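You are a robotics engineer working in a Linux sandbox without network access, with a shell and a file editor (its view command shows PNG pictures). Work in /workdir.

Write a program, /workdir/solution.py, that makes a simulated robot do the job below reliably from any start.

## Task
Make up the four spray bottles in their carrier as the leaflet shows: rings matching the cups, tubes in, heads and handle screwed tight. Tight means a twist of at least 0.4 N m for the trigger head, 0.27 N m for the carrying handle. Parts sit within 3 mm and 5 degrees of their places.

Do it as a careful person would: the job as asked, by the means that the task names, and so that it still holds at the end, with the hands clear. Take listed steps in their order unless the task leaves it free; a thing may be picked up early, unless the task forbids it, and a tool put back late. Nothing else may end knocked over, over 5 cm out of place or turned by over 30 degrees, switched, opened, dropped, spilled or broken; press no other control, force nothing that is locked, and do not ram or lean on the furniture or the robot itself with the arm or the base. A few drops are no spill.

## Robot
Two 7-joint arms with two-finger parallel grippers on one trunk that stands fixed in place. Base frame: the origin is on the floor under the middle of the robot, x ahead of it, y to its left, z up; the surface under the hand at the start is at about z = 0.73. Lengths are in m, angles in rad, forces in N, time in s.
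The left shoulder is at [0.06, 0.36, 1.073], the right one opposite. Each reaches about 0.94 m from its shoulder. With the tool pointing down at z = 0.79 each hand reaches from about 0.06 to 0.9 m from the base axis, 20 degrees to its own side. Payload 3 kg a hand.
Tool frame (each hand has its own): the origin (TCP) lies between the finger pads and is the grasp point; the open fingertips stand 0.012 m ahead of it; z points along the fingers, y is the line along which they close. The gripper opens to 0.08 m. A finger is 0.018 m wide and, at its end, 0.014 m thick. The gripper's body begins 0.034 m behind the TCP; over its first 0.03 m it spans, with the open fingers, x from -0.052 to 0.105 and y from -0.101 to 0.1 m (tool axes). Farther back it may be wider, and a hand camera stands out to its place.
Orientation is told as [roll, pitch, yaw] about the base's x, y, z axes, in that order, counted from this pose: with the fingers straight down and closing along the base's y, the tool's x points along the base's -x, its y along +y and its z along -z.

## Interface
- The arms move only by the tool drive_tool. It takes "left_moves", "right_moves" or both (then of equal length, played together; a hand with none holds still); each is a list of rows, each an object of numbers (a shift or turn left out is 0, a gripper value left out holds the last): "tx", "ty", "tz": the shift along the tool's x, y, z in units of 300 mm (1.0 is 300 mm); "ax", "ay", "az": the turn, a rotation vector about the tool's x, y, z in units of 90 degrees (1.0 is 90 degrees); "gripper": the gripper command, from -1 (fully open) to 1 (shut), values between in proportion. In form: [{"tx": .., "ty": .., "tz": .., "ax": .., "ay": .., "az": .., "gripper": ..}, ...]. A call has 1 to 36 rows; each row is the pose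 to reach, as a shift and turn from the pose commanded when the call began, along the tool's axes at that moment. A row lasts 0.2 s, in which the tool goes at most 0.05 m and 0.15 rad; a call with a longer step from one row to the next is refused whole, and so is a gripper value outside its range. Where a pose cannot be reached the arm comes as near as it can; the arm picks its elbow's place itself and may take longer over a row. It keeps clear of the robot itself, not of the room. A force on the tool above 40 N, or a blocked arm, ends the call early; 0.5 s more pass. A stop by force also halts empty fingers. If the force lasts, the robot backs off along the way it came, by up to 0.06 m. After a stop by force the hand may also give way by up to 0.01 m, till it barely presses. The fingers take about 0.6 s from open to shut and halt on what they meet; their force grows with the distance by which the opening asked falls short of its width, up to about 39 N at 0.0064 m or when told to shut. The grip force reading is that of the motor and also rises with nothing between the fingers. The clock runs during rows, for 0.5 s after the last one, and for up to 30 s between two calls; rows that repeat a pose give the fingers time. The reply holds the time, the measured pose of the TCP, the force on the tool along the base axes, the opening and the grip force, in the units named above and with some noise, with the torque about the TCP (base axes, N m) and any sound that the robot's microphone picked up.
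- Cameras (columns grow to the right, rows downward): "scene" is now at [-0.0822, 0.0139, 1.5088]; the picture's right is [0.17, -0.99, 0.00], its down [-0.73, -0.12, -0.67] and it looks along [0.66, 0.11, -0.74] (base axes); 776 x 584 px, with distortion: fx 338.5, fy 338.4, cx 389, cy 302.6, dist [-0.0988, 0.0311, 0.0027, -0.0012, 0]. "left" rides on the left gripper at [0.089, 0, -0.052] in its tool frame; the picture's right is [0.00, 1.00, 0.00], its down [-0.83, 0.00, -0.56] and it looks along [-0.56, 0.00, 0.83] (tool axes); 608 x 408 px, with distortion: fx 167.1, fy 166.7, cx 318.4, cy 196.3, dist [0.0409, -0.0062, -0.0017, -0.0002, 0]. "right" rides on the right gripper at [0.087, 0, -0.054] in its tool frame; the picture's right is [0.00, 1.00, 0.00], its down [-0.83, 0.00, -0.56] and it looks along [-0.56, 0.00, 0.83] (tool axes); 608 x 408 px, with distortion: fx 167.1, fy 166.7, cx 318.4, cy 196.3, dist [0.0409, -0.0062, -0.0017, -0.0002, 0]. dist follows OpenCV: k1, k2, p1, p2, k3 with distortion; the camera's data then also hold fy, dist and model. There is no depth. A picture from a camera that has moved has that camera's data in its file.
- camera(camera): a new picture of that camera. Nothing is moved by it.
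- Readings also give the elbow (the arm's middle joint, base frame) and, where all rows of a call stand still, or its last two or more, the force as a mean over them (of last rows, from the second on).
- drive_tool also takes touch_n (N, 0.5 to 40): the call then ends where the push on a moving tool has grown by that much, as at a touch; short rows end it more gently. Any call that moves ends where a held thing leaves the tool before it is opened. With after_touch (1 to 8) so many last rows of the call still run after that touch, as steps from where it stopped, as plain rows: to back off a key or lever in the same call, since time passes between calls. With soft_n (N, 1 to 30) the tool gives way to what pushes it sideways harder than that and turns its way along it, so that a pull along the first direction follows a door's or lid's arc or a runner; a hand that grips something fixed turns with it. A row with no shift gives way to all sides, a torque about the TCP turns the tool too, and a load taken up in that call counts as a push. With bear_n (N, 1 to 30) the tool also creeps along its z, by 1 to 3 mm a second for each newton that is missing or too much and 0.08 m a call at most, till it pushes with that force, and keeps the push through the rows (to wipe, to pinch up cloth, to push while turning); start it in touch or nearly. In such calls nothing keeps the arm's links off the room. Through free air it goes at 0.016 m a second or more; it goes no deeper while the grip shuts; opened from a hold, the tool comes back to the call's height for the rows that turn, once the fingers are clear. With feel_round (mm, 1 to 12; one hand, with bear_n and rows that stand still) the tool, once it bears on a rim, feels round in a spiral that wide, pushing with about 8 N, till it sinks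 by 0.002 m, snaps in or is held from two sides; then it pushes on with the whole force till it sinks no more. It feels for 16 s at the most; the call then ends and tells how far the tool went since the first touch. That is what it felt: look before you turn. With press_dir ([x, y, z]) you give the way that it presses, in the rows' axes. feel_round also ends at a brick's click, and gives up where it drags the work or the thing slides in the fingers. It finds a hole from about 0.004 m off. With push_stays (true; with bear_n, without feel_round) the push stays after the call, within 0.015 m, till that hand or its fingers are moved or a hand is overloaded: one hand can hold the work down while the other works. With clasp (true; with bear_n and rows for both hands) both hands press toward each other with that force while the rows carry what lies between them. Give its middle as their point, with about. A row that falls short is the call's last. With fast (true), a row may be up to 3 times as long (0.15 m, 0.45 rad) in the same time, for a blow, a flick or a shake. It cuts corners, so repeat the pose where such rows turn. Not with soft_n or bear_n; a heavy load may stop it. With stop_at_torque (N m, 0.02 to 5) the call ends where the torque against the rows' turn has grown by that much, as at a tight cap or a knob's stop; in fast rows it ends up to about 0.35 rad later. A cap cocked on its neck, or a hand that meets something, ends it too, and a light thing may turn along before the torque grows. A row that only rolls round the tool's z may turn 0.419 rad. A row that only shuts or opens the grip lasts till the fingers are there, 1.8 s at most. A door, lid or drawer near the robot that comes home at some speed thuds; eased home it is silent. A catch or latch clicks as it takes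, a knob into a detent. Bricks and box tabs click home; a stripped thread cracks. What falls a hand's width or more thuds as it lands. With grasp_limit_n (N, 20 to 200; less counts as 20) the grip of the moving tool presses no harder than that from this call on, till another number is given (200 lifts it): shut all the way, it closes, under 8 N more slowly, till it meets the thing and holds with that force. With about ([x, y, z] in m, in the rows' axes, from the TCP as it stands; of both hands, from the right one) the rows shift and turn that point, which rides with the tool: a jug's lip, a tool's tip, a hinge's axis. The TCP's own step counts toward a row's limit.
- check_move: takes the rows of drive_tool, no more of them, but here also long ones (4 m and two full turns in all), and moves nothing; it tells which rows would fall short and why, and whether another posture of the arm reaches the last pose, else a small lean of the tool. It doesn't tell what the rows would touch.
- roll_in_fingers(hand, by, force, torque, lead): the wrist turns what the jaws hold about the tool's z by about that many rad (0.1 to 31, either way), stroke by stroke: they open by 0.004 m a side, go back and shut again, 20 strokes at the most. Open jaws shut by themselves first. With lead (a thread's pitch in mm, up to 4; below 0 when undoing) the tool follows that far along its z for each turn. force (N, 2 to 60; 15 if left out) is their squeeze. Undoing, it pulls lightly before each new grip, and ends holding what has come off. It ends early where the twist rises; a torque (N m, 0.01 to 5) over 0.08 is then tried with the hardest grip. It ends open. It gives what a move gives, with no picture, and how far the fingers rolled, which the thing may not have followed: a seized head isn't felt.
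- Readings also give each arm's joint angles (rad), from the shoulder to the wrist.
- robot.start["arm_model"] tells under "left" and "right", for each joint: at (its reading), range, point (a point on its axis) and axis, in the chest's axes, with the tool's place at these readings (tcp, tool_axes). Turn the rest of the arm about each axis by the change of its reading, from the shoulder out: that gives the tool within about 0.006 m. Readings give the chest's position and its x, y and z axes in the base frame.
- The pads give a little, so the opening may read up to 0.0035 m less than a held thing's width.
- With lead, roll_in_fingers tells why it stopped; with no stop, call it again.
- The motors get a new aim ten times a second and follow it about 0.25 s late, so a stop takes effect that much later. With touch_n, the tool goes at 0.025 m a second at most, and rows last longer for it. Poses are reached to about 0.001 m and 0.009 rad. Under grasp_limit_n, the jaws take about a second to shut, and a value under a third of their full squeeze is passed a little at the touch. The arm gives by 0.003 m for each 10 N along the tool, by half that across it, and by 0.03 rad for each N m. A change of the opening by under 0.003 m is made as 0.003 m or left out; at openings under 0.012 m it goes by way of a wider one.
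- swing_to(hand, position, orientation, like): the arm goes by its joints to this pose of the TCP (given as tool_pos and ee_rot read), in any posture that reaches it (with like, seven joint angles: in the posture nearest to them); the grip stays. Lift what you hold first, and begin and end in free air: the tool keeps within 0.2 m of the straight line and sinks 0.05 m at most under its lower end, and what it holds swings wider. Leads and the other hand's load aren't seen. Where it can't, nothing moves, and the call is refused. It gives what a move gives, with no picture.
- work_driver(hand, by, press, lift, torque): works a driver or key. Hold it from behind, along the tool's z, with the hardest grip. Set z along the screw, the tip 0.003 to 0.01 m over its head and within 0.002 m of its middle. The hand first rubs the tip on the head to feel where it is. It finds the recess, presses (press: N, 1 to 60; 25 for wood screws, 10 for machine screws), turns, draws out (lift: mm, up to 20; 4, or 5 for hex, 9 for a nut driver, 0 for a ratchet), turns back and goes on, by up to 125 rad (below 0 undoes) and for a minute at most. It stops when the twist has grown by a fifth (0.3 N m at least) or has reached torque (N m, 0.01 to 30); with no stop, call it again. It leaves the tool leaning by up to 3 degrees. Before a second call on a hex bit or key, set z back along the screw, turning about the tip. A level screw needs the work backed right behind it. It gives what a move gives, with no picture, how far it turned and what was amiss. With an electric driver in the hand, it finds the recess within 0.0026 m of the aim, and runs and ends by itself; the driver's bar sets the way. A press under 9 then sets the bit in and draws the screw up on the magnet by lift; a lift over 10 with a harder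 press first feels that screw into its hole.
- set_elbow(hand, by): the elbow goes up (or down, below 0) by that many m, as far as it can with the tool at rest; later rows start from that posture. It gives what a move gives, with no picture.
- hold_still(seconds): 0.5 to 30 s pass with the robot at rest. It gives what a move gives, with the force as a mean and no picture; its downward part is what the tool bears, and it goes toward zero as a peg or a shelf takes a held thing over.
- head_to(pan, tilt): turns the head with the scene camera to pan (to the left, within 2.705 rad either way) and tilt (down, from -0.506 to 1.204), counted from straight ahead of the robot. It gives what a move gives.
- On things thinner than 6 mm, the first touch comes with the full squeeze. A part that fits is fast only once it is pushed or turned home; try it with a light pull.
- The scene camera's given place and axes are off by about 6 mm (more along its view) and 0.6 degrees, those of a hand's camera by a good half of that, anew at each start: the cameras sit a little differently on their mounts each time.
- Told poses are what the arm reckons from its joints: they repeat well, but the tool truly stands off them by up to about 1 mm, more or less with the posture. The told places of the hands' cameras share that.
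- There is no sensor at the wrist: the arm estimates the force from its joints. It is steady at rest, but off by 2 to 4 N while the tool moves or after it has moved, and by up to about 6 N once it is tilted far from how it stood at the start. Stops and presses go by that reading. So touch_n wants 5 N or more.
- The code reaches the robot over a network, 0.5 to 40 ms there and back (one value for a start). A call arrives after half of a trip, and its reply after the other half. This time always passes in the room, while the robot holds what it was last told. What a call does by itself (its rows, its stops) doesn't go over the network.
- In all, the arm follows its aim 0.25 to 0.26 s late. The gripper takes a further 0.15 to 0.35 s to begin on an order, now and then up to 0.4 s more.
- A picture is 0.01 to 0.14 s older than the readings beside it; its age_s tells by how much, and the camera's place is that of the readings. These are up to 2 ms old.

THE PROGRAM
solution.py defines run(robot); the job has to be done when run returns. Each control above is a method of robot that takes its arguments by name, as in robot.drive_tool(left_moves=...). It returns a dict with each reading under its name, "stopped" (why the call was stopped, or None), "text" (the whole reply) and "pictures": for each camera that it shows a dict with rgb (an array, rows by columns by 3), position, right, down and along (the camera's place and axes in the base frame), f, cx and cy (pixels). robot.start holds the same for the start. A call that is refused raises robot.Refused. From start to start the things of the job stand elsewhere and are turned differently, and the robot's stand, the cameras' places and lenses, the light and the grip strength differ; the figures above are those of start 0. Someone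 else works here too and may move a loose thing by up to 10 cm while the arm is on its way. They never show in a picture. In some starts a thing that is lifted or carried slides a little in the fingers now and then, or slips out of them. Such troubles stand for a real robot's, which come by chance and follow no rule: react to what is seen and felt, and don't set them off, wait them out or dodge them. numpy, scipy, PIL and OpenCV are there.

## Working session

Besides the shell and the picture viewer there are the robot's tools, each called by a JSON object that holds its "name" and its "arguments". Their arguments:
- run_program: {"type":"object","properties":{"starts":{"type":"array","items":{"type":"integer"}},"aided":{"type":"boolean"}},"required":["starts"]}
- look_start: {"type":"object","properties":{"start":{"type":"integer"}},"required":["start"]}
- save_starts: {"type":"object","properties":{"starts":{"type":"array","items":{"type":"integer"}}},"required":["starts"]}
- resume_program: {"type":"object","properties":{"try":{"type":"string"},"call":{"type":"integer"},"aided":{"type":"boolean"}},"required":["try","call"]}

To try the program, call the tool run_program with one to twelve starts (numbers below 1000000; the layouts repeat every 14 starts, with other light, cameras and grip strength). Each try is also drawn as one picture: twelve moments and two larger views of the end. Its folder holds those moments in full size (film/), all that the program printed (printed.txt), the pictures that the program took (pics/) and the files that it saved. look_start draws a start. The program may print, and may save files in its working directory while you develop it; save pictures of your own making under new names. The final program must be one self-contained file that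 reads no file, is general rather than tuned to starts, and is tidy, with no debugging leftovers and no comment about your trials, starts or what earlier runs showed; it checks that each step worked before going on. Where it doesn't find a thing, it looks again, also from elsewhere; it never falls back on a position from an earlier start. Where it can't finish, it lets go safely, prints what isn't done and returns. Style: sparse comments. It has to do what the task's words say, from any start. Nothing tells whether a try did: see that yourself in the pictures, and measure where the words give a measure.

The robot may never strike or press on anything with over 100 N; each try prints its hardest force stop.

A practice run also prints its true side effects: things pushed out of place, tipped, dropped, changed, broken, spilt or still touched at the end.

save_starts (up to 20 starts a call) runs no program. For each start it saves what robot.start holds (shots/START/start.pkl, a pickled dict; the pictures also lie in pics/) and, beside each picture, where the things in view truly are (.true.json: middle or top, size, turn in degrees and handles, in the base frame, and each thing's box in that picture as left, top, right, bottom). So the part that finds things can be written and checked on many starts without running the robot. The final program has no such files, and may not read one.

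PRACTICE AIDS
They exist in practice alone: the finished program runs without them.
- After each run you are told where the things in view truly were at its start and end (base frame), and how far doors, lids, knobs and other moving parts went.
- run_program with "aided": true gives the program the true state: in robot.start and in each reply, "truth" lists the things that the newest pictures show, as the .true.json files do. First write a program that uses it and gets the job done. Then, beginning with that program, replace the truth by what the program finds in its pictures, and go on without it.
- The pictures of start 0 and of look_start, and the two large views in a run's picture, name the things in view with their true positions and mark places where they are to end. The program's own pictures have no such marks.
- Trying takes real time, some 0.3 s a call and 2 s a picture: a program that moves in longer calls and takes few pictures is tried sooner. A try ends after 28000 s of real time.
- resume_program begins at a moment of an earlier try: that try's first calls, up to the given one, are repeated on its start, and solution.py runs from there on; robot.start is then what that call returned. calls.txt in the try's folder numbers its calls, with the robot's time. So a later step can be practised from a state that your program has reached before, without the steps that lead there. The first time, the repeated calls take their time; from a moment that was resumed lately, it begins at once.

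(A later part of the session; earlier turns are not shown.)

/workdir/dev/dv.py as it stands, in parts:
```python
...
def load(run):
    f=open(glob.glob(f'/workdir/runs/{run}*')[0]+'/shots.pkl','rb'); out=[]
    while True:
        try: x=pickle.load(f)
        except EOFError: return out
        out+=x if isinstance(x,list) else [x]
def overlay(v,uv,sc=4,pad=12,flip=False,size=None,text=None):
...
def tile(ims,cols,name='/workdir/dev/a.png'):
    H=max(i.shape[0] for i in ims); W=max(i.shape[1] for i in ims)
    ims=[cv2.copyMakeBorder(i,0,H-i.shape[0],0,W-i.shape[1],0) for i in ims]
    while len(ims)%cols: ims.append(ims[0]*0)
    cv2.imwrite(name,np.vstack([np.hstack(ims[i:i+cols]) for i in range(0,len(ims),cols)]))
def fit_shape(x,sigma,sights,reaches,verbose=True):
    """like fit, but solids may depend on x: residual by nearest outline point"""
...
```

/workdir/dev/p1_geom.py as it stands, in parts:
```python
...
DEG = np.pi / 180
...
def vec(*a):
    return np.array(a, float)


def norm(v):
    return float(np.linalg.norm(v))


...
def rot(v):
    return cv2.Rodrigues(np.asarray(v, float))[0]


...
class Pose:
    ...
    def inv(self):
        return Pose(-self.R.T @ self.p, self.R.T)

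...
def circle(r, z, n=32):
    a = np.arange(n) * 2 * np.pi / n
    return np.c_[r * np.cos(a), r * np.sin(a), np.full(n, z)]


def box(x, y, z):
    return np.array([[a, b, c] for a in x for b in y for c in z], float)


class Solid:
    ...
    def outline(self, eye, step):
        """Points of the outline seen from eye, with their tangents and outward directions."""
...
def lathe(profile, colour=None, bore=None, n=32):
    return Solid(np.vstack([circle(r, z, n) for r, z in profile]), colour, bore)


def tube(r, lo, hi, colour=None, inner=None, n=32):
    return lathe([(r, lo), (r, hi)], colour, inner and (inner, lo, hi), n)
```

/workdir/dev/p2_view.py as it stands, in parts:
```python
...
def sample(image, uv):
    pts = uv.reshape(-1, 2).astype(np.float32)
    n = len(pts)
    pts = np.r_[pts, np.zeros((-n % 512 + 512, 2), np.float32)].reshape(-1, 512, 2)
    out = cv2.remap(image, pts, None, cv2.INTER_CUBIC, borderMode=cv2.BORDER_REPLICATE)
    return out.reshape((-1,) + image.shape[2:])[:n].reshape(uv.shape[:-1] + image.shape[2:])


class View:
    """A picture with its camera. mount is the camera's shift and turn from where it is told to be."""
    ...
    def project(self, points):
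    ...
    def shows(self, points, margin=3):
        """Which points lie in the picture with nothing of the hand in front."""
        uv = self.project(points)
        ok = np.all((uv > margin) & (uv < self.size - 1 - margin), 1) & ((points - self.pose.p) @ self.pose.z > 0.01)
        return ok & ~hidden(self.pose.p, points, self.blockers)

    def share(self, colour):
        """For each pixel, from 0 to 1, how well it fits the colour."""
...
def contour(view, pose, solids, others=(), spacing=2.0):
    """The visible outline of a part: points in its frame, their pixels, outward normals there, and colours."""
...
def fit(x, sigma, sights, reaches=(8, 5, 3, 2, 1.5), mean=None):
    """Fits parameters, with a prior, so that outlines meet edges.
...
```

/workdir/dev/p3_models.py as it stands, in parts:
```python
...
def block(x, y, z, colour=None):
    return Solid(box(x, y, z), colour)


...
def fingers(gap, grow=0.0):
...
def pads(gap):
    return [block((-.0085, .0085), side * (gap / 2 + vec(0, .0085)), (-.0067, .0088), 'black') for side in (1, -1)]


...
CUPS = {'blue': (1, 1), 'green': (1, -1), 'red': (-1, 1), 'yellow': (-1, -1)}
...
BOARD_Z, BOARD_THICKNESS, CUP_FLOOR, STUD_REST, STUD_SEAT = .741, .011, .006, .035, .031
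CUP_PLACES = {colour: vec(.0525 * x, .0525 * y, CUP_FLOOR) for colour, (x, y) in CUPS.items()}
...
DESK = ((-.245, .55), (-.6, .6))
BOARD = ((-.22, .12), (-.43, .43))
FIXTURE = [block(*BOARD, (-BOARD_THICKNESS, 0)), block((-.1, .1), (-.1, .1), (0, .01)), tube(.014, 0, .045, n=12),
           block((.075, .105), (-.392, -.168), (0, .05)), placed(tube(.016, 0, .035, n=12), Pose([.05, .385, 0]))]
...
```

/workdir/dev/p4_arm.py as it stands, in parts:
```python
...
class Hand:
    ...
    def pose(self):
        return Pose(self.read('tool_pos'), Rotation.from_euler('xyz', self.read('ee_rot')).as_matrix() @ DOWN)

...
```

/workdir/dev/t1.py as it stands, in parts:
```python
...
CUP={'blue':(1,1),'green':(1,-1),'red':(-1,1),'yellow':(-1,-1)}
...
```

View /workdir/dev/a.png

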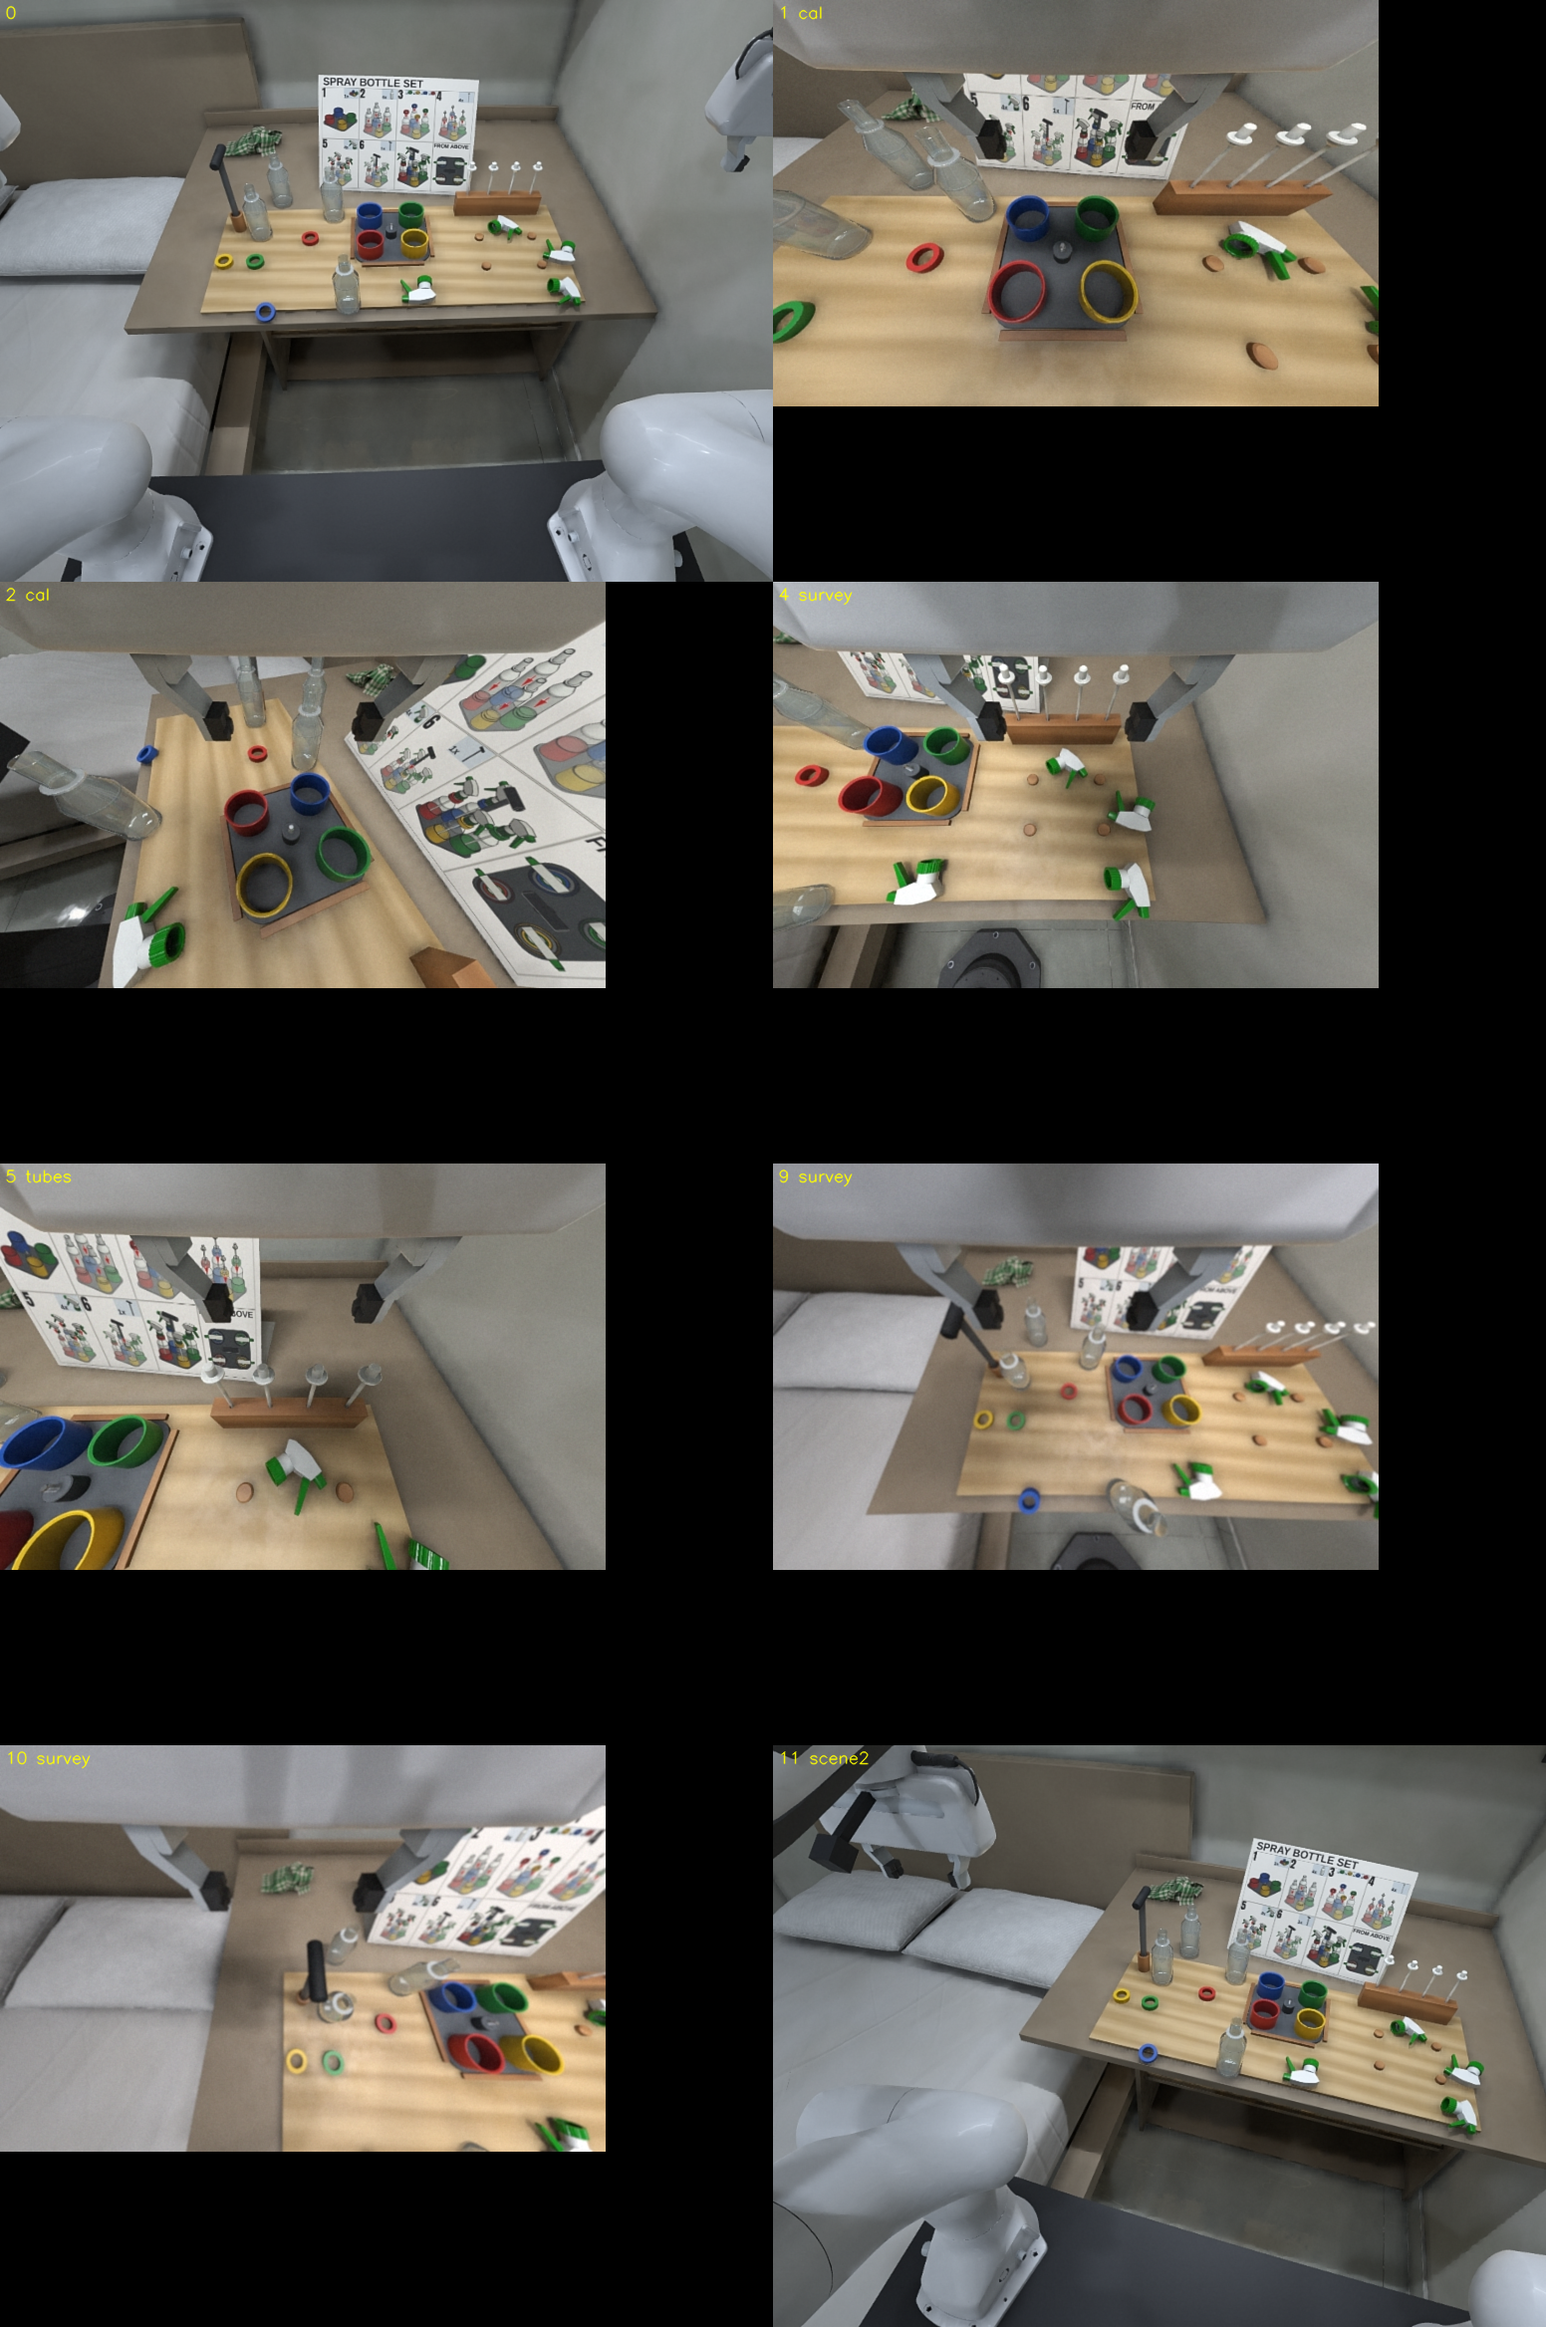

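```bash
cd /workdir/dev; cat t1.py; cat > u1.py <<'EOF'
from dv import *
# station from the scene view, white balance, calibration
def cups_at(st): return [(st*Pose(CUP_PLACES[c]),CUP[c]) for c in CUPS]
def station(x): return Pose([x[0],x[1],BOARD_Z+x[3]],rot(Z*x[2]))
def rough(view):
    g=np.stack(np.meshgrid(np.arange(.3,1,.006),np.arange(-.4,.4,.006),[BOARD_Z],indexing='ij'),-1).reshape(-1,1,3)
    best=(-9,)
    for yaw in np.arange(-30,31,10)*DEG:
        s=0
        for c in CUPS:
            on=(circle(.030,.0405,10)+CUP_PLACES[c])@rot(Z*yaw).T
            s=s+np.sqrt(np.clip(sample(view.share(c),view.project(g+on)).mean(1),0,1))
        i=s.argmax(); best=max(best,(s[i],*g[i,0,:2],yaw))
    return best
def cast(view,st):
    g=np.stack(np.meshgrid(np.arange(-.2,.11,.01),np.arange(-.42,.42,.01),[0],indexing='ij'),-1).reshape(-1,3)
    g=st(g[abs(g[:,:2]).max(1)>.12]); g=g[view.shows(g)]
    c=np.log(sample(view.rgb,view.project(g)).clip(1,255)); m=np.median(c[:,1])
    return np.exp(np.median(c-c[:,1:2],0)+m)/[156,130,95]
def view(s,mount=np.zeros(6),cast=np.ones(3)):
    bl=[] if s['cam']=='scene' else [(Pose(*s['pose']),[block((-.03,.024),(-.11,.11),(-.13,-.032))]+fingers(s['gap'],.0008))]
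    return View(s,mount,bl,cast)
if __name__=='__main__':
  out={}
  for run in ['018_start0','018_start2','018_start3']+['019_start%d'%i for i in (19,20,22,24,26,27)]:
    sh=load(run); t=time.time()
    b=rough(view(sh[0])); x0=vec(*b[1:],0); st=station(x0)
    casts={'scene':cast(view(sh[0]),st),'right':cast(view(sh[1]),st),'left':cast(view(sh[6]),st)}
    print(run,np.array(b),round(time.time()-t,1),*casts.values())
    res={}
    for side,idx in (('right',(1,2,3)),('left',(6,7,8))):
        vs=[view(sh[i],cast=casts[side]) for i in idx]; tool=Pose(*sh[idx[0]]['pose']); t=time.time()
        def sights(x):
            for v in vs: v.mount=x[4:]
            cups=cups_at(station(x))
            return [(v,p,s,[c for c in cups if c[1] is not s]) for v in vs for p,s in cups]+[(pv,tool,pads(sh[idx[0]]['gap']),[])]
        pv=view(sh[idx[0]],cast=casts[side]); pv.blockers=[]; vs_=vs
        def sights2(x):
            pv.mount=x[4:]; return sights(x)
        x,ag,sp=fit(np.r_[x0,np.zeros(6)],[.012,.012,.05,.001]+[.004]*3+[.008]*3,sights2,(12,8,5,3,2,1.5,1.5))
        print('  ',side,x[:4],'mount',x[4:7]*1000,x[7:]/DEG,round(ag,2),(sp*1000).round(1),round(time.time()-t,1))
        res[side]=x
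    out[run]=(res,casts)
  pickle.dump(out,open('cal.pkl','wb'))
EOF
python3 u1.py
```

```text
from dv import *
sh=load('006')+load('005')[:3]
gaps=[.08,.08,.04,.04,0,0,.08]*2+[0]*3
M={'left':np.zeros(6),'right':np.zeros(6)}
BL=[Solid(box((-.012,.012),(-.075,.075),(-.04,.014))),Solid(box((-.03,.035),(-.11,.11),(-.1,-.032)))]
V=[View(p,M[p['cam']],[(Pose(*p['pose']),BL)]) for p in sh]
W=[View(p,M[p['cam']]) for p in sh]
CUP={'blue':(1,1),'green':(1,-1),'red':(-1,1),'yellow':(-1,-1)}
def sights(x):
    M['right'][:]=x[9:15]; M['left'][:]=x[15:21]
    cx,cy,yaw,dx,dy,zt,ro,ri,zb=x[:9]; C=Pose([cx,cy,0],rot([0,0,yaw]))
    cups={k:(C*Pose([sx*dx,sy*dy,0]),[tube(ro,zb,zt,k,ri)]) for k,(sx,sy) in CUP.items()}
    w,y0,y1,z0,z1=x[21:]
    pads=[(v,Pose(*p['pose']),[Solid(box((-w,w),(s*(g/2+y0),s*(g/2+y1)),(z0,z1)),'black') for s in (1,-1)],[]) for v,p,g in zip(W,sh,gaps)]
    return [(v,*cups[k],[cups[j] for j in CUP if j!=k]) for v in V for k in CUP]+pads
x=np.r_[0.64,0.055,0,0.0525,0.0525,0.787,0.032,0.0287,0.748,np.load('fix1.npy'),.0085,.001,.009,-.008,.009]
sg=np.r_[.01,.01,.05,[.005]*6,np.tile([.003]*3+[.006]*3,2),[.002]*5]
x,sp,r,mk=fit_shape(x,sg,sights,[5,4,3,2,1.5,1.5])
print(x[:9],'\n',x[9:]*1000,'\n',sp*1000)
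print([round(np.median(abs(a)),2) for a in r[-17:]])
for j in (0,7):
    v=V[j]; T=Pose(*sh[j]['pose']).inv()*v.pose; print('\n',T.p,T.z,T.R[:,0])
np.save('fix2.npy',x[9:21]); S=sights(x)
tile([overlay(W[j],contour(*S[68+j])[1],sc=4) for j in (0,7,2,9,4,11)],2)
018_start0 [3.8624 0.624  0.05   0.    ] 0.3 [0.7894 0.7689 0.7206] [0.759  0.7663 0.7336] [0.7044 0.7294 0.6969]
   right [ 0.6396  0.055  -0.0012  0.0001] mount [ 1.9378  4.3365 -4.6755] [ 0.0241  0.0679 -0.1415] 0.87 [0.1 0.1 4.1 0.2 0.4 0.2 0.1 1.1 2.6 3.2] 0.2
   left [ 0.6391  0.0543 -0.003   0.0006] mount [ 1.3163  8.3757 -0.826 ] [0.0957 0.1261 0.1931] 0.87 [0.1 0.1 3.5 0.2 0.4 0.2 0.1 1.  2.4 2.7] 0.2
018_start2 [3.8941 0.582  0.068  0.    ] 0.3 [1.0271 1.1019 1.101 ] [0.9623 1.0418 1.0553] [0.9188 0.9639 0.9523]
   right [ 0.5897  0.0548 -0.0032  0.    ] mount [-1.3843 -2.6663 -4.727 ] [0.2225 0.103  0.1918] 0.83 [0.1 0.1 4.1 0.2 0.5 0.3 0.1 1.2 2.7 3.3] 0.2
   left [ 0.59    0.0534 -0.0001  0.    ] mount [ 1.7037  2.0939 -1.2935] [ 0.3215 -0.0097 -0.2926] 0.72 [0.1 0.1 4.8 0.2 0.5 0.2 0.1 1.  3.1 3.7] 0.2
018_start3 [ 3.7707  0.75   -0.04    0.    ] 0.3 [1.1718 1.2519 1.3217] [1.1434 1.1834 1.1973] [1.1996 1.2185 1.245 ]
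   right [ 0.7404 -0.0446  0.0033  0.0007] mount [  2.881   -2.374  -14.9586] [ 0.0073  0.1001 -0.3163] 0.83 [0.1 0.1 4.3 0.2 0.5 0.2 0.1 1.1 2.9 3.4] 0.2
   left [ 0.7412 -0.0441 -0.0004  0.0004] mount [ 2.6302  3.6998 -6.1525] [ 0.0936 -0.2248 -0.347 ] 0.74 [0.1 0.1 4.6 0.2 0.5 0.2 0.1 1.  3.  3.6] 0.2
019_start19 [3.8016 0.684  0.008  0.    ] 0.3 [0.7877 0.7563 0.6828] [0.7416 0.7187 0.6462] [0.8406 0.8235 0.7499]
   right [0.6893 0.0057 0.0011 0.0003] mount [-4.2031 -1.853   5.3584] [ 0.0574 -0.1818 -0.0482] 0.78 [0.1 0.1 3.8 0.2 0.4 0.2 0.1 1.  2.5 2.9] 0.2
   left [ 0.6904  0.0065 -0.0026 -0.0003] mount [-1.6837  0.5065 -2.8346] [0.1706 0.1568 0.0261] 0.83 [0.1 0.1 4.5 0.2 0.5 0.2 0.1 1.1 3.  3.5] 0.2
019_start20 [3.7721 0.576  0.05   0.    ] 0.3 [0.9474 1.011  0.9796] [0.9085 0.9645 0.9089] [0.8631 0.9078 0.8568]
   right [0.5908 0.0545 0.0016 0.0004] mount [0.2399 0.0006 2.4265] [ 0.1045  0.3178 -0.3498] 0.82 [0.1 0.1 3.9 0.2 0.4 0.2 0.1 1.  2.6 3. ] 0.2
   left [ 0.5915  0.0561  0.0079 -0.0005] mount [-1.6782  2.5987  1.178 ] [-0.2088  0.1956 -0.0426] 0.81 [0.1 0.1 3.8 0.2 0.4 0.2 0.1 1.  2.5 2.9] 0.2
019_start22 [3.7914 0.468  0.008  0.    ] 0.3 [1.0211 1.0333 0.9814] [1.0357 1.0291 0.9664] [0.9926 1.0018 0.9487]
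   right [0.4892 0.0051 0.0066 0.0005] mount [-0.0688  0.7519  3.6869] [-0.155   0.2812  0.0054] 0.83 [0.1 0.1 3.7 0.2 0.4 0.2 0.1 1.  2.5 2.8] 0.2
   left [ 0.4907  0.0036 -0.0041  0.0001] mount [-1.1012  4.6708 -2.1975] [ 0.0449 -0.1788 -0.2405] 0.8 [0.1 0.1 3.8 0.2 0.4 0.2 0.2 1.1 2.5 2.9] 0.2
019_start24 [ 3.8932  0.636  -0.046   0.    ] 0.3 [0.7917 0.8124 0.8234] [0.8584 0.8822 0.8845] [0.7826 0.809  0.7944]
   right [ 0.6394 -0.0444  0.0008  0.    ] mount [-1.3763  1.7869 -3.4887] [ 0.1296  0.3546 -0.1609] 0.89 [0.1 0.1 3.7 0.2 0.4 0.2 0.1 1.  2.4 2.9] 0.2
   left [ 0.6394 -0.0444  0.0058  0.0004] mount [-0.8336  1.128   4.6734] [ 0.4076  0.4345 -0.0099] 0.84 [0.1 0.1 3.5 0.2 0.4 0.2 0.1 0.9 2.4 2.7] 0.2
019_start26 [ 3.7825  0.576  -0.1     0.    ] 0.3 [0.8963 0.8803 0.8313] [0.8473 0.8621 0.848 ] [0.7799 0.7359 0.6959]
   right [ 0.5895 -0.0943  0.0075 -0.0001] mount [-1.3755  0.6262 -1.1904] [-0.1091  0.2399 -0.1821] 0.84 [0.1 0.1 4.2 0.2 0.5 0.2 0.1 1.1 2.7 3.3] 0.2
   left [ 0.5899 -0.094   0.0058  0.    ] mount [-3.8064  3.7363 -4.2944] [ 0.2837  0.2726 -0.1205] 0.85 [0.1 0.1 3.8 0.2 0.4 0.2 0.2 1.  2.6 2.9] 0.2
019_start27 [3.7801 0.726  0.026  0.    ] 0.3 [0.7849 0.8308 0.8017] [0.8678 0.9156 0.8874] [0.6911 0.7278 0.7068]
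   right [0.7401 0.0045 0.0024 0.0004] mount [ 0.8608 -1.6908 -1.155 ] [ 0.0132 -0.0926  0.4124] 0.89 [0.1 0.1 3.5 0.2 0.4 0.2 0.1 0.9 2.4 2.7] 0.2
   left [0.7407 0.0056 0.0028 0.0001] mount [-0.5215 -0.1585 -1.6286] [-0.4742  0.3127  0.0544] 0.86 [0.1 0.1 4.2 0.2 0.5 0.2 0.1 1.  2.8 3.2] 0.2
```

```bash
cd /workdir/dev; cat > u2.py <<'EOF'
from u1 import *
CAL=pickle.load(open('cal.pkl','rb'))
def views(run):
    res,casts=CAL[run]; sh=load(run)
    st=station((res['left'][:4]+res['right'][:4])/2*[1,1,0,0])
    return sh,[view(s,res[s['cam']][4:] if s['cam']!='scene' else np.zeros(6),casts[s['cam']]) for s in sh],st
def wire(v,pose,solids):
    eye=pose.inv()(v.pose.p); out=[]
    for s in solids:
        P=pose(s.outline(eye,3*norm(s.middle-eye)/v.f[0])[0]); out.append(v.project(P[v.shows(P)]))
    return np.vstack(out)
if __name__=='__main__':
    sh,V,st=views('019_start27')
    ims=[]
    for i,S in ((1,FIXTURE[1:3]),(2,FIXTURE[1:3]),(5,FIXTURE[3:4]+FIXTURE[5:]),(4,FIXTURE[3:4]+FIXTURE[5:]),(9,FIXTURE[:1]+[block(*DESK,(-.012,-.011))]),(10,FIXTURE[4:5])):
        uv=wire(V[i],st,S)
        ims.append(overlay(V[i],uv,size=700,flip=True,pad=25))
    tile(ims,2)
EOF
python3 u2.py
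```

```text
(no output)
```

View /workdir/dev/a.png

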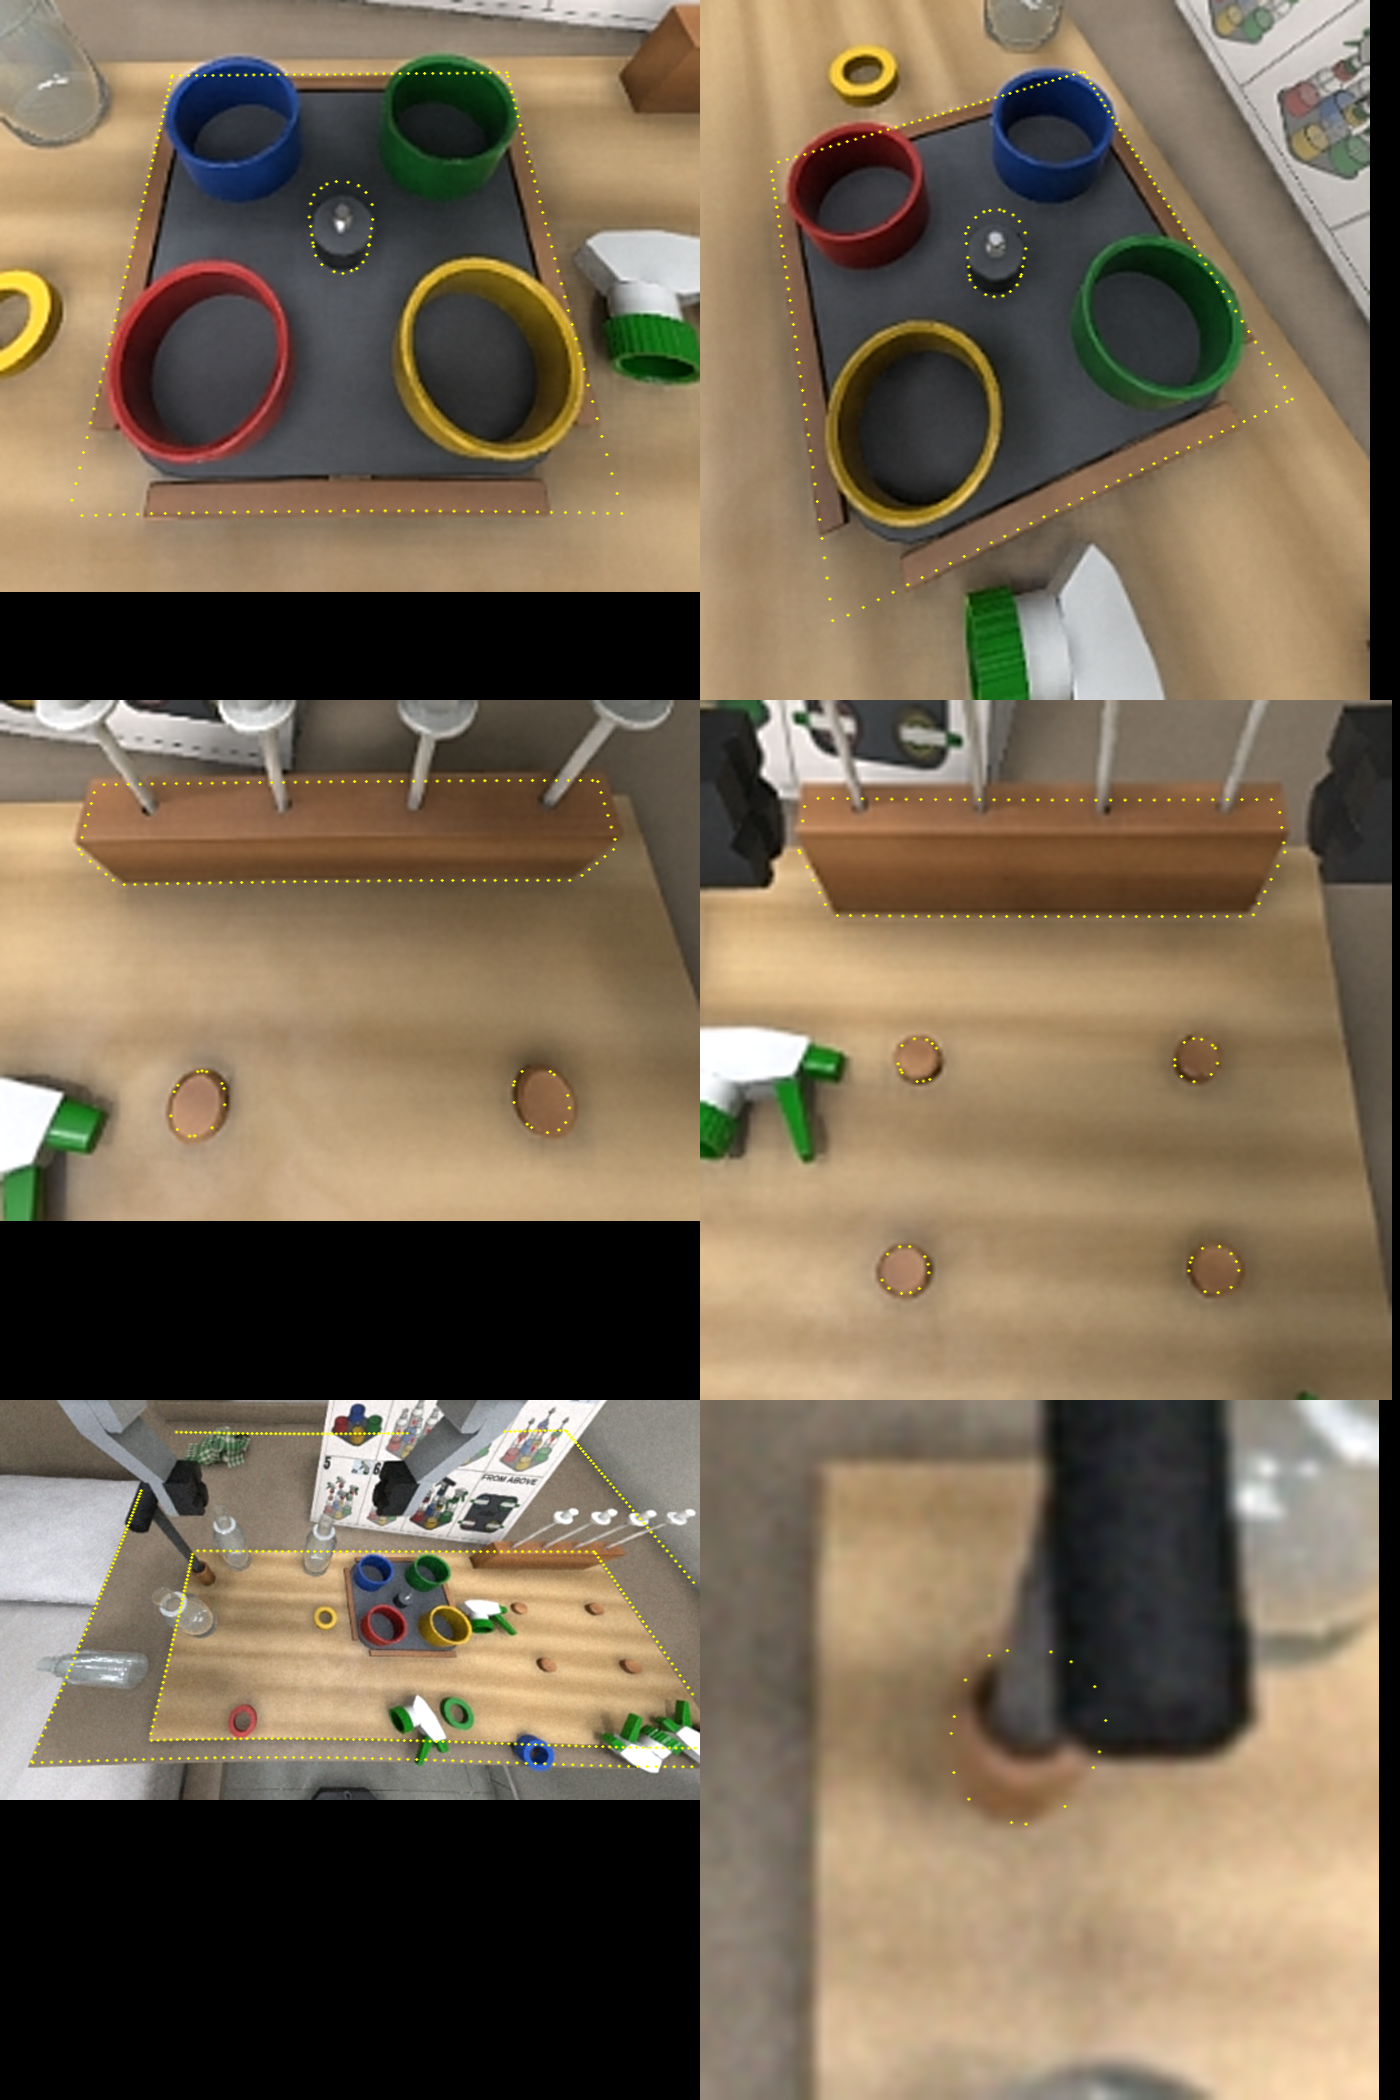

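```bash
cd /workdir/dev; cat > u3.py <<'EOF'
from u2 import *
def fit_scene(v,st):
    cups=cups_at(st); board=[block(*BOARD,(-.001,0),'any')]
    def sights(x):
        v.mount=x
        return [(v,p,s,[c for c in cups if c[1] is not s]) for p,s in cups]+[(v,st,board,[])]
    x,ag,sp=fit(np.zeros(6),[.006,.006,.012]+[.01]*3,lambda x:sights(x)[:4],(10,6,3,2))
    x,ag,sp=fit(x,[.006,.006,.012]+[.01]*3,sights,(5,3,2,1.5),np.zeros(6)); sights(x)
    return x,ag
def leaf(st,x): return st*Pose([x[0],x[1],-.011],rot(Z*x[2])@rot(Y*x[3]))
def rough_leaf(v,st,lean=20*DEG,w=.21,h=.297):
    t=np.linspace(0,1,12)[:,None]
    def frame(m):
        c=np.array([[0,w-m,m],[0,w-m,h-m],[0,-w+m,h-m],[0,-w+m,m],[0,w-m,m]])
        return np.vstack([a+t*(b-a) for a,b in zip(c,c[1:])])
    g=np.stack(np.meshgrid(np.arange(.1,.35,.006),np.arange(-.3,.3,.006),[-.011],indexing='ij'),-1).reshape(-1,1,3)
    v.share('red'); light=v.maps['light']; best=(-9,)
    for yaw in np.arange(-24,25,3)*DEG:
        R=rot(Z*yaw)@rot(Y*lean)
        s=np.clip(sample(light,v.project(st(g+frame(.004)@R.T)))-sample(light,v.project(st(g+frame(-.008)@R.T))),-.3,.3).mean(1)
        i=s.argmax(); best=max(best,(s[i],*g[i,0,:2],yaw))
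    return best
if __name__=='__main__':
  ims=[]
  for run in CAL:
    sh,V,st=views(run); t=time.time()
    x,ag=fit_scene(V[0],st); print(run,x[:3]*1000,x[3:]/DEG,ag)
    b=rough_leaf(V[0],st)
    def sights(x):
        S=[block((0,.002),(-x[4],x[4]),(0,x[5]),'any')]
        return [(V[i],leaf(st,x),S,[]) for i in (0,1,2,3,4,5,9,10)]
    x,sp,r,_=fit_shape([*b[1:],20*DEG,.21,.297],[.01,.01,.03,.1,.01,.02],sights,(6,5,4,3,2),False)
    print('   ',np.array(b),x[:2],x[2:4]/DEG,x[4:],round(time.time()-t,1))
    ims.append(overlay(V[0],contour(*sights(x)[0])[1],size=400,pad=25))
    x,sp,r,_=fit_shape([.075,.105,-.392,-.168,.058],[.004]*5,lambda x:[(V[i],st,[block(x[:2],x[2:4],(0,x[4]),'any')],[]) for i in (1,3,4,5)],(4,3,2),False); print('    rack',x)
  tile(ims,3)
EOF
python3 u3.py
```

```text
018_start0 [-2.0682  0.0687  7.589 ] [ 0.1873 -0.0374 -0.1279] 0.7819148936170213
    [ 0.242   0.19    0.036  -0.1047] [0.1802 0.0321] [-4.4614 25.7032] [0.2103 0.3035] 0.6
    rack [ 0.077   0.1047 -0.39   -0.17    0.0603]
018_start2 [ 2.2395 -0.2616 -1.9981] [-0.1072  0.667  -0.182 ] 0.7910014513788098
    [ 0.2364  0.184   0.06   -0.1047] [0.1776 0.0579] [-4.8344 23.8498] [0.2096 0.3   ] 0.5
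    rack [ 0.0759  0.1033 -0.3902 -0.17    0.0603]
018_start3 [ -1.2446   2.809  -10.9524] [-0.5914  0.1665  0.0381] 0.7892376681614349
    [ 0.2712  0.208  -0.012  -0.1571] [ 0.1971 -0.0167] [-6.0158 26.3576] [0.2103 0.3027] 0.5
    rack [ 0.0767  0.1034 -0.3899 -0.1696  0.0613]
019_start19 [ 2.7981  8.0396 -9.7889] [ 0.242  -0.0842  0.0384] 0.7569546120058566
    [ 0.2786  0.19   -0.054   0.    ] [ 0.1838 -0.0564] [-0.005  23.4158] [0.2103 0.2993] 0.5
    rack [ 0.0763  0.1035 -0.3898 -0.17    0.0604]
019_start20 [ -3.6784   8.7423 -11.3416] [ 0.7197 -0.0286 -0.1557] 0.7529215358931552
    [0.273 0.196 0.054 0.   ] [0.1844 0.0526] [ 0.9929 27.9421] [0.2113 0.3038] 0.5
    rack [ 0.0762  0.1033 -0.3905 -0.1706  0.0608]
019_start22 [ 2.0818 -2.0787 -8.0595] [0.6639 0.2037 0.3238] 0.8539603960396039
    [ 0.221   0.202   0.     -0.2618] [0.1891 0.0008] [-13.0337  26.0405] [0.2097 0.3034] 0.5
    rack [ 0.077   0.1037 -0.3878 -0.168   0.061 ]
019_start24 [-1.7693  0.9034 -1.5964] [-0.2931  0.04   -0.0028] 0.7838709677419354
    [ 0.2465  0.184  -0.066   0.0524] [ 0.1683 -0.0714] [ 3.7922 28.2362] [0.211  0.3039] 0.5
    rack [ 0.0768  0.1046 -0.3899 -0.1699  0.0605]
019_start26 [-0.1506  2.6862 -9.49  ] [ 0.1082 -0.568  -0.0432] 0.7761437908496732
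    [ 0.2268  0.172  -0.042  -0.1047] [ 0.1603 -0.0432] [-5.2627 28.734 ] [0.2081 0.3031] 0.5
    rack [ 0.0777  0.105  -0.3897 -0.1693  0.0596]
019_start27 [ 4.1666 -0.2967 -5.6741] [0.0766 0.8191 0.2769] 0.7072691552062869
    [ 0.2609  0.19   -0.042  -0.2094] [ 0.1785 -0.0436] [-10.3576  27.9317] [0.2074 0.3035] 0.5
    rack [ 0.0764  0.1036 -0.3903 -0.1701  0.0611]
```

View /workdir/dev/a.png

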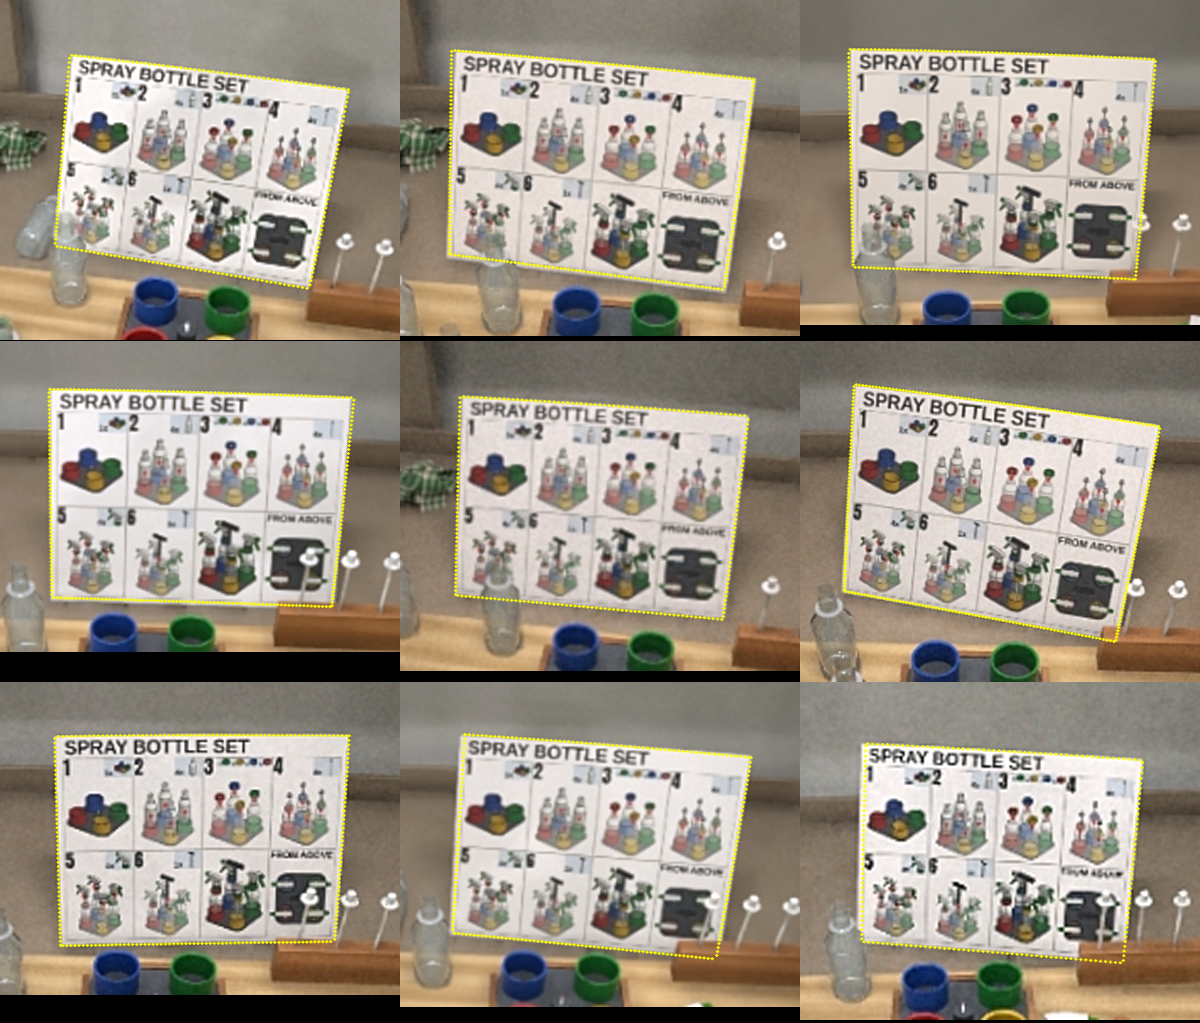

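```bash
cd /workdir/dev; cat > u4.py <<'EOF'
from u3 import *
sh,V,st=views('019_start27')
print([x for x in sh[0]['truth'] if 'bottle' in x['name']][:2])
ims=[]
for run in ('019_start27','019_start24'):
  sh,V,st=views(run)
  for x in sh[0]['truth']:
    if 'bottle' in x['name']:
        c=np.array(x['centre'])
        cand=[(norm(v.pose.p-c),i) for i,v in enumerate(V[:-1]) if i and v.shows(c+np.array([[0,0,.075],[0,0,-.075]])*(x['tilt']<45),15).all()]
        i=min(cand)[1]; P=c+box((-.03,.03),(-.03,.03),(-.075,.075)) if x['tilt']<45 else c+box((-.05,.05),(-.08,.08),(-.02,.02))
        ims.append(overlay(V[i],V[i].project(P),size=450,pad=3,flip=True,text=str(i)))
tile(ims,4)
EOF
python3 u4.py
```

```text
[{'name': 'clear bottle', 'centre': [0.696, 0.383, 0.816], 'size': [0.054, 0.054, 0.15], 'yaw': -65.0, 'tilt': 0, 'foot_top_z': [0.741, 0.891]}, {'name': 'clear bottle', 'centre': [0.623, 0.544, 0.757], 'size': [0.054, 0.054, 0.15], 'yaw': -5.0, 'tilt': 90, 'foot_top_z': [0.723, 0.791]}]
```

View /workdir/dev/a.png

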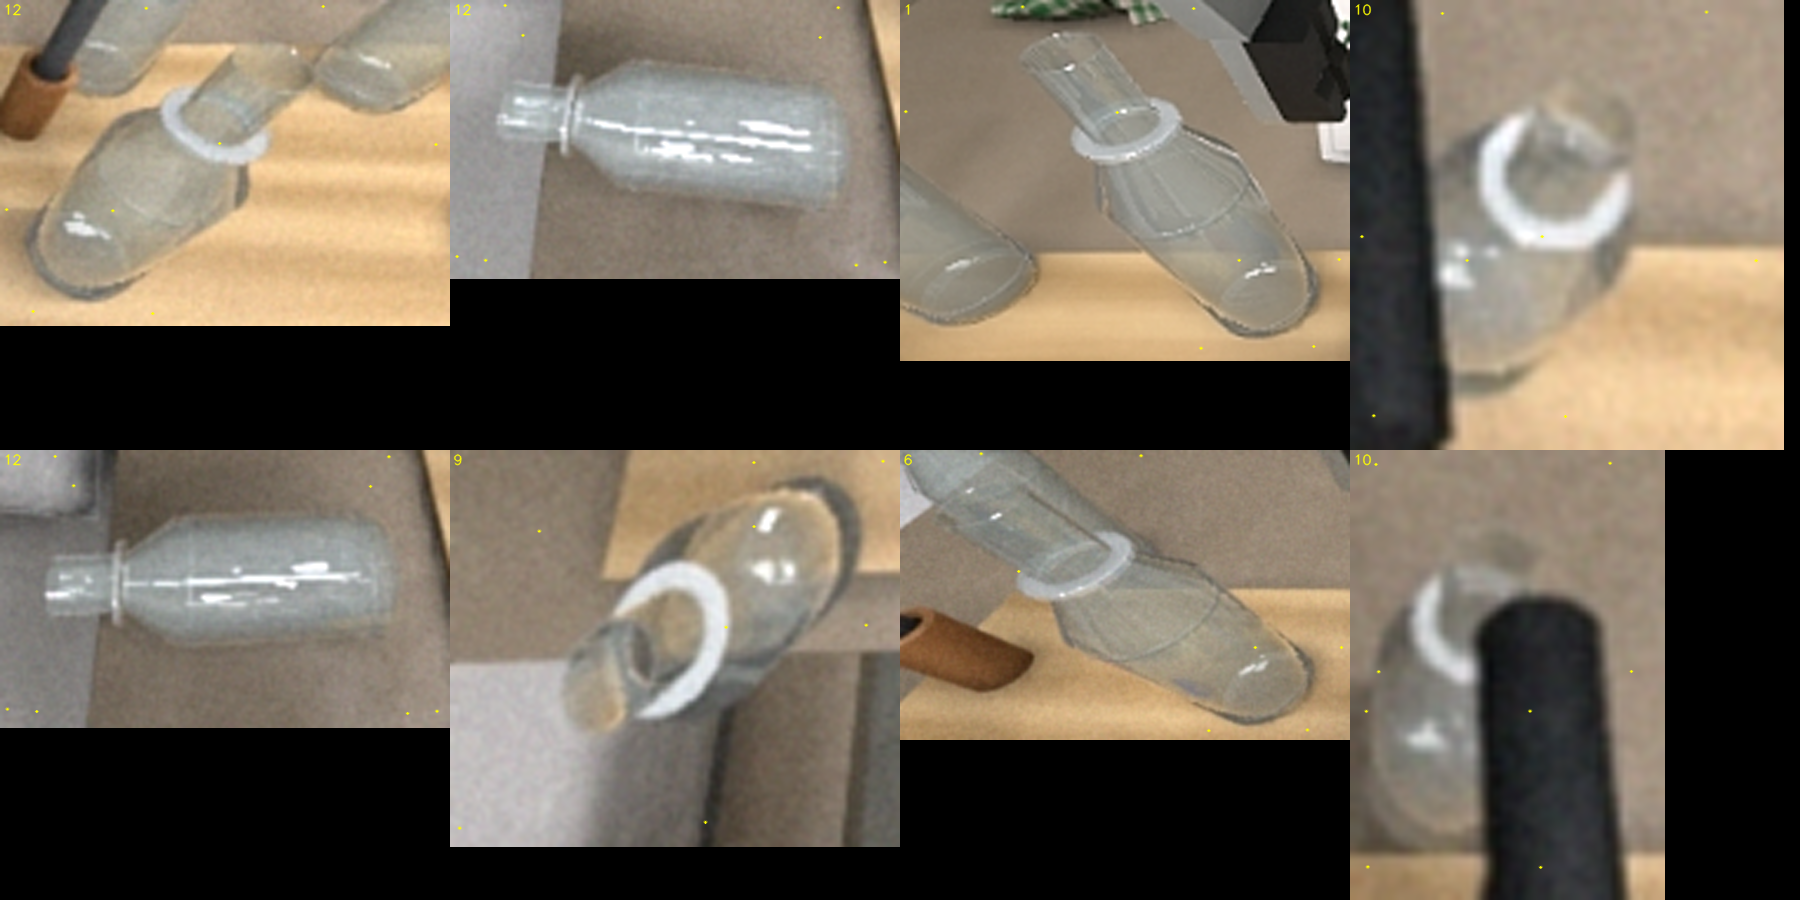

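```bash
cd /workdir/dev; cat > u5.py <<'EOF'
from u3 import *
S=[]
for run in ('019_start27','019_start24','018_start0','019_start19'):
  sh,V,st=views(run); T={}
  for s in sh:
    for x in s['truth']: T[tuple(x['centre'])]=x
  for x in T.values():
    if 'bottle' in x['name']:
        c=np.array(x['centre'])
        if x['tilt']<45: P=Pose(c-.075*Z)
        else:
            print(run,x['yaw'],c); R=rot(Z*x['yaw']*DEG)@rot(X*np.pi/2)
            if run in('019_start27','019_start24'):
                if R[1,2]<0: R=R@rot(X*np.pi)
                P=Pose(c-.075*R[:,2],R)
            else: continue
        S+=[(v,P) for v in V[1:-1] if norm(v.pose.p-c)<.32 and v.shows(c[None],15).all()]
def model(x): return [lathe([(x[0],0),(x[1],.004),(x[1],x[2]),(x[3],x[4])],'any'),tube(x[5],x[6],x[7],'white',x[8]),tube(x[9],x[7],x[10],'any')]
def sights(x):
    m=model(x); return [(v,P,m,[]) for v,P in S]
x,sp,r,_=fit_shape([.024,.027,.095,.013,.117,.0177,.119,.122,.0115,.012,.15],[.002,.001,.005,.002,.003,.001,.002,.002,.001,.001,.002],sights,(3,2,2,1.5,1.5))
print(len(S),x,sp)
tile([overlay(s[0],contour(*s)[1],size=360,flip=True) for s in sights(x)[:15]],5)
EOF
python3 u5.py
```

```text
019_start27 -5.0 [0.623 0.544 0.757]
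019_start24 0.0 [0.6   0.497 0.757]
018_start0 -97.0 [0.869 0.319 0.756]
3 1514 med 0.709 in 0.56
2 1499 med 0.664 in 0.59
2 1513 med 0.65 in 0.58
1.5 1464 med 0.602 in 0.61
1.5 1474 med 0.607 in 0.62
16 [0.024  0.0265 0.0952 0.0115 0.1198 0.0178 0.1206 0.1225 0.0115 0.0112 0.152 ] [0.0002 0.0001 0.0004 0.0007 0.0009 0.0002 0.0007 0.0004 0.001  0.0001 0.0001]
```

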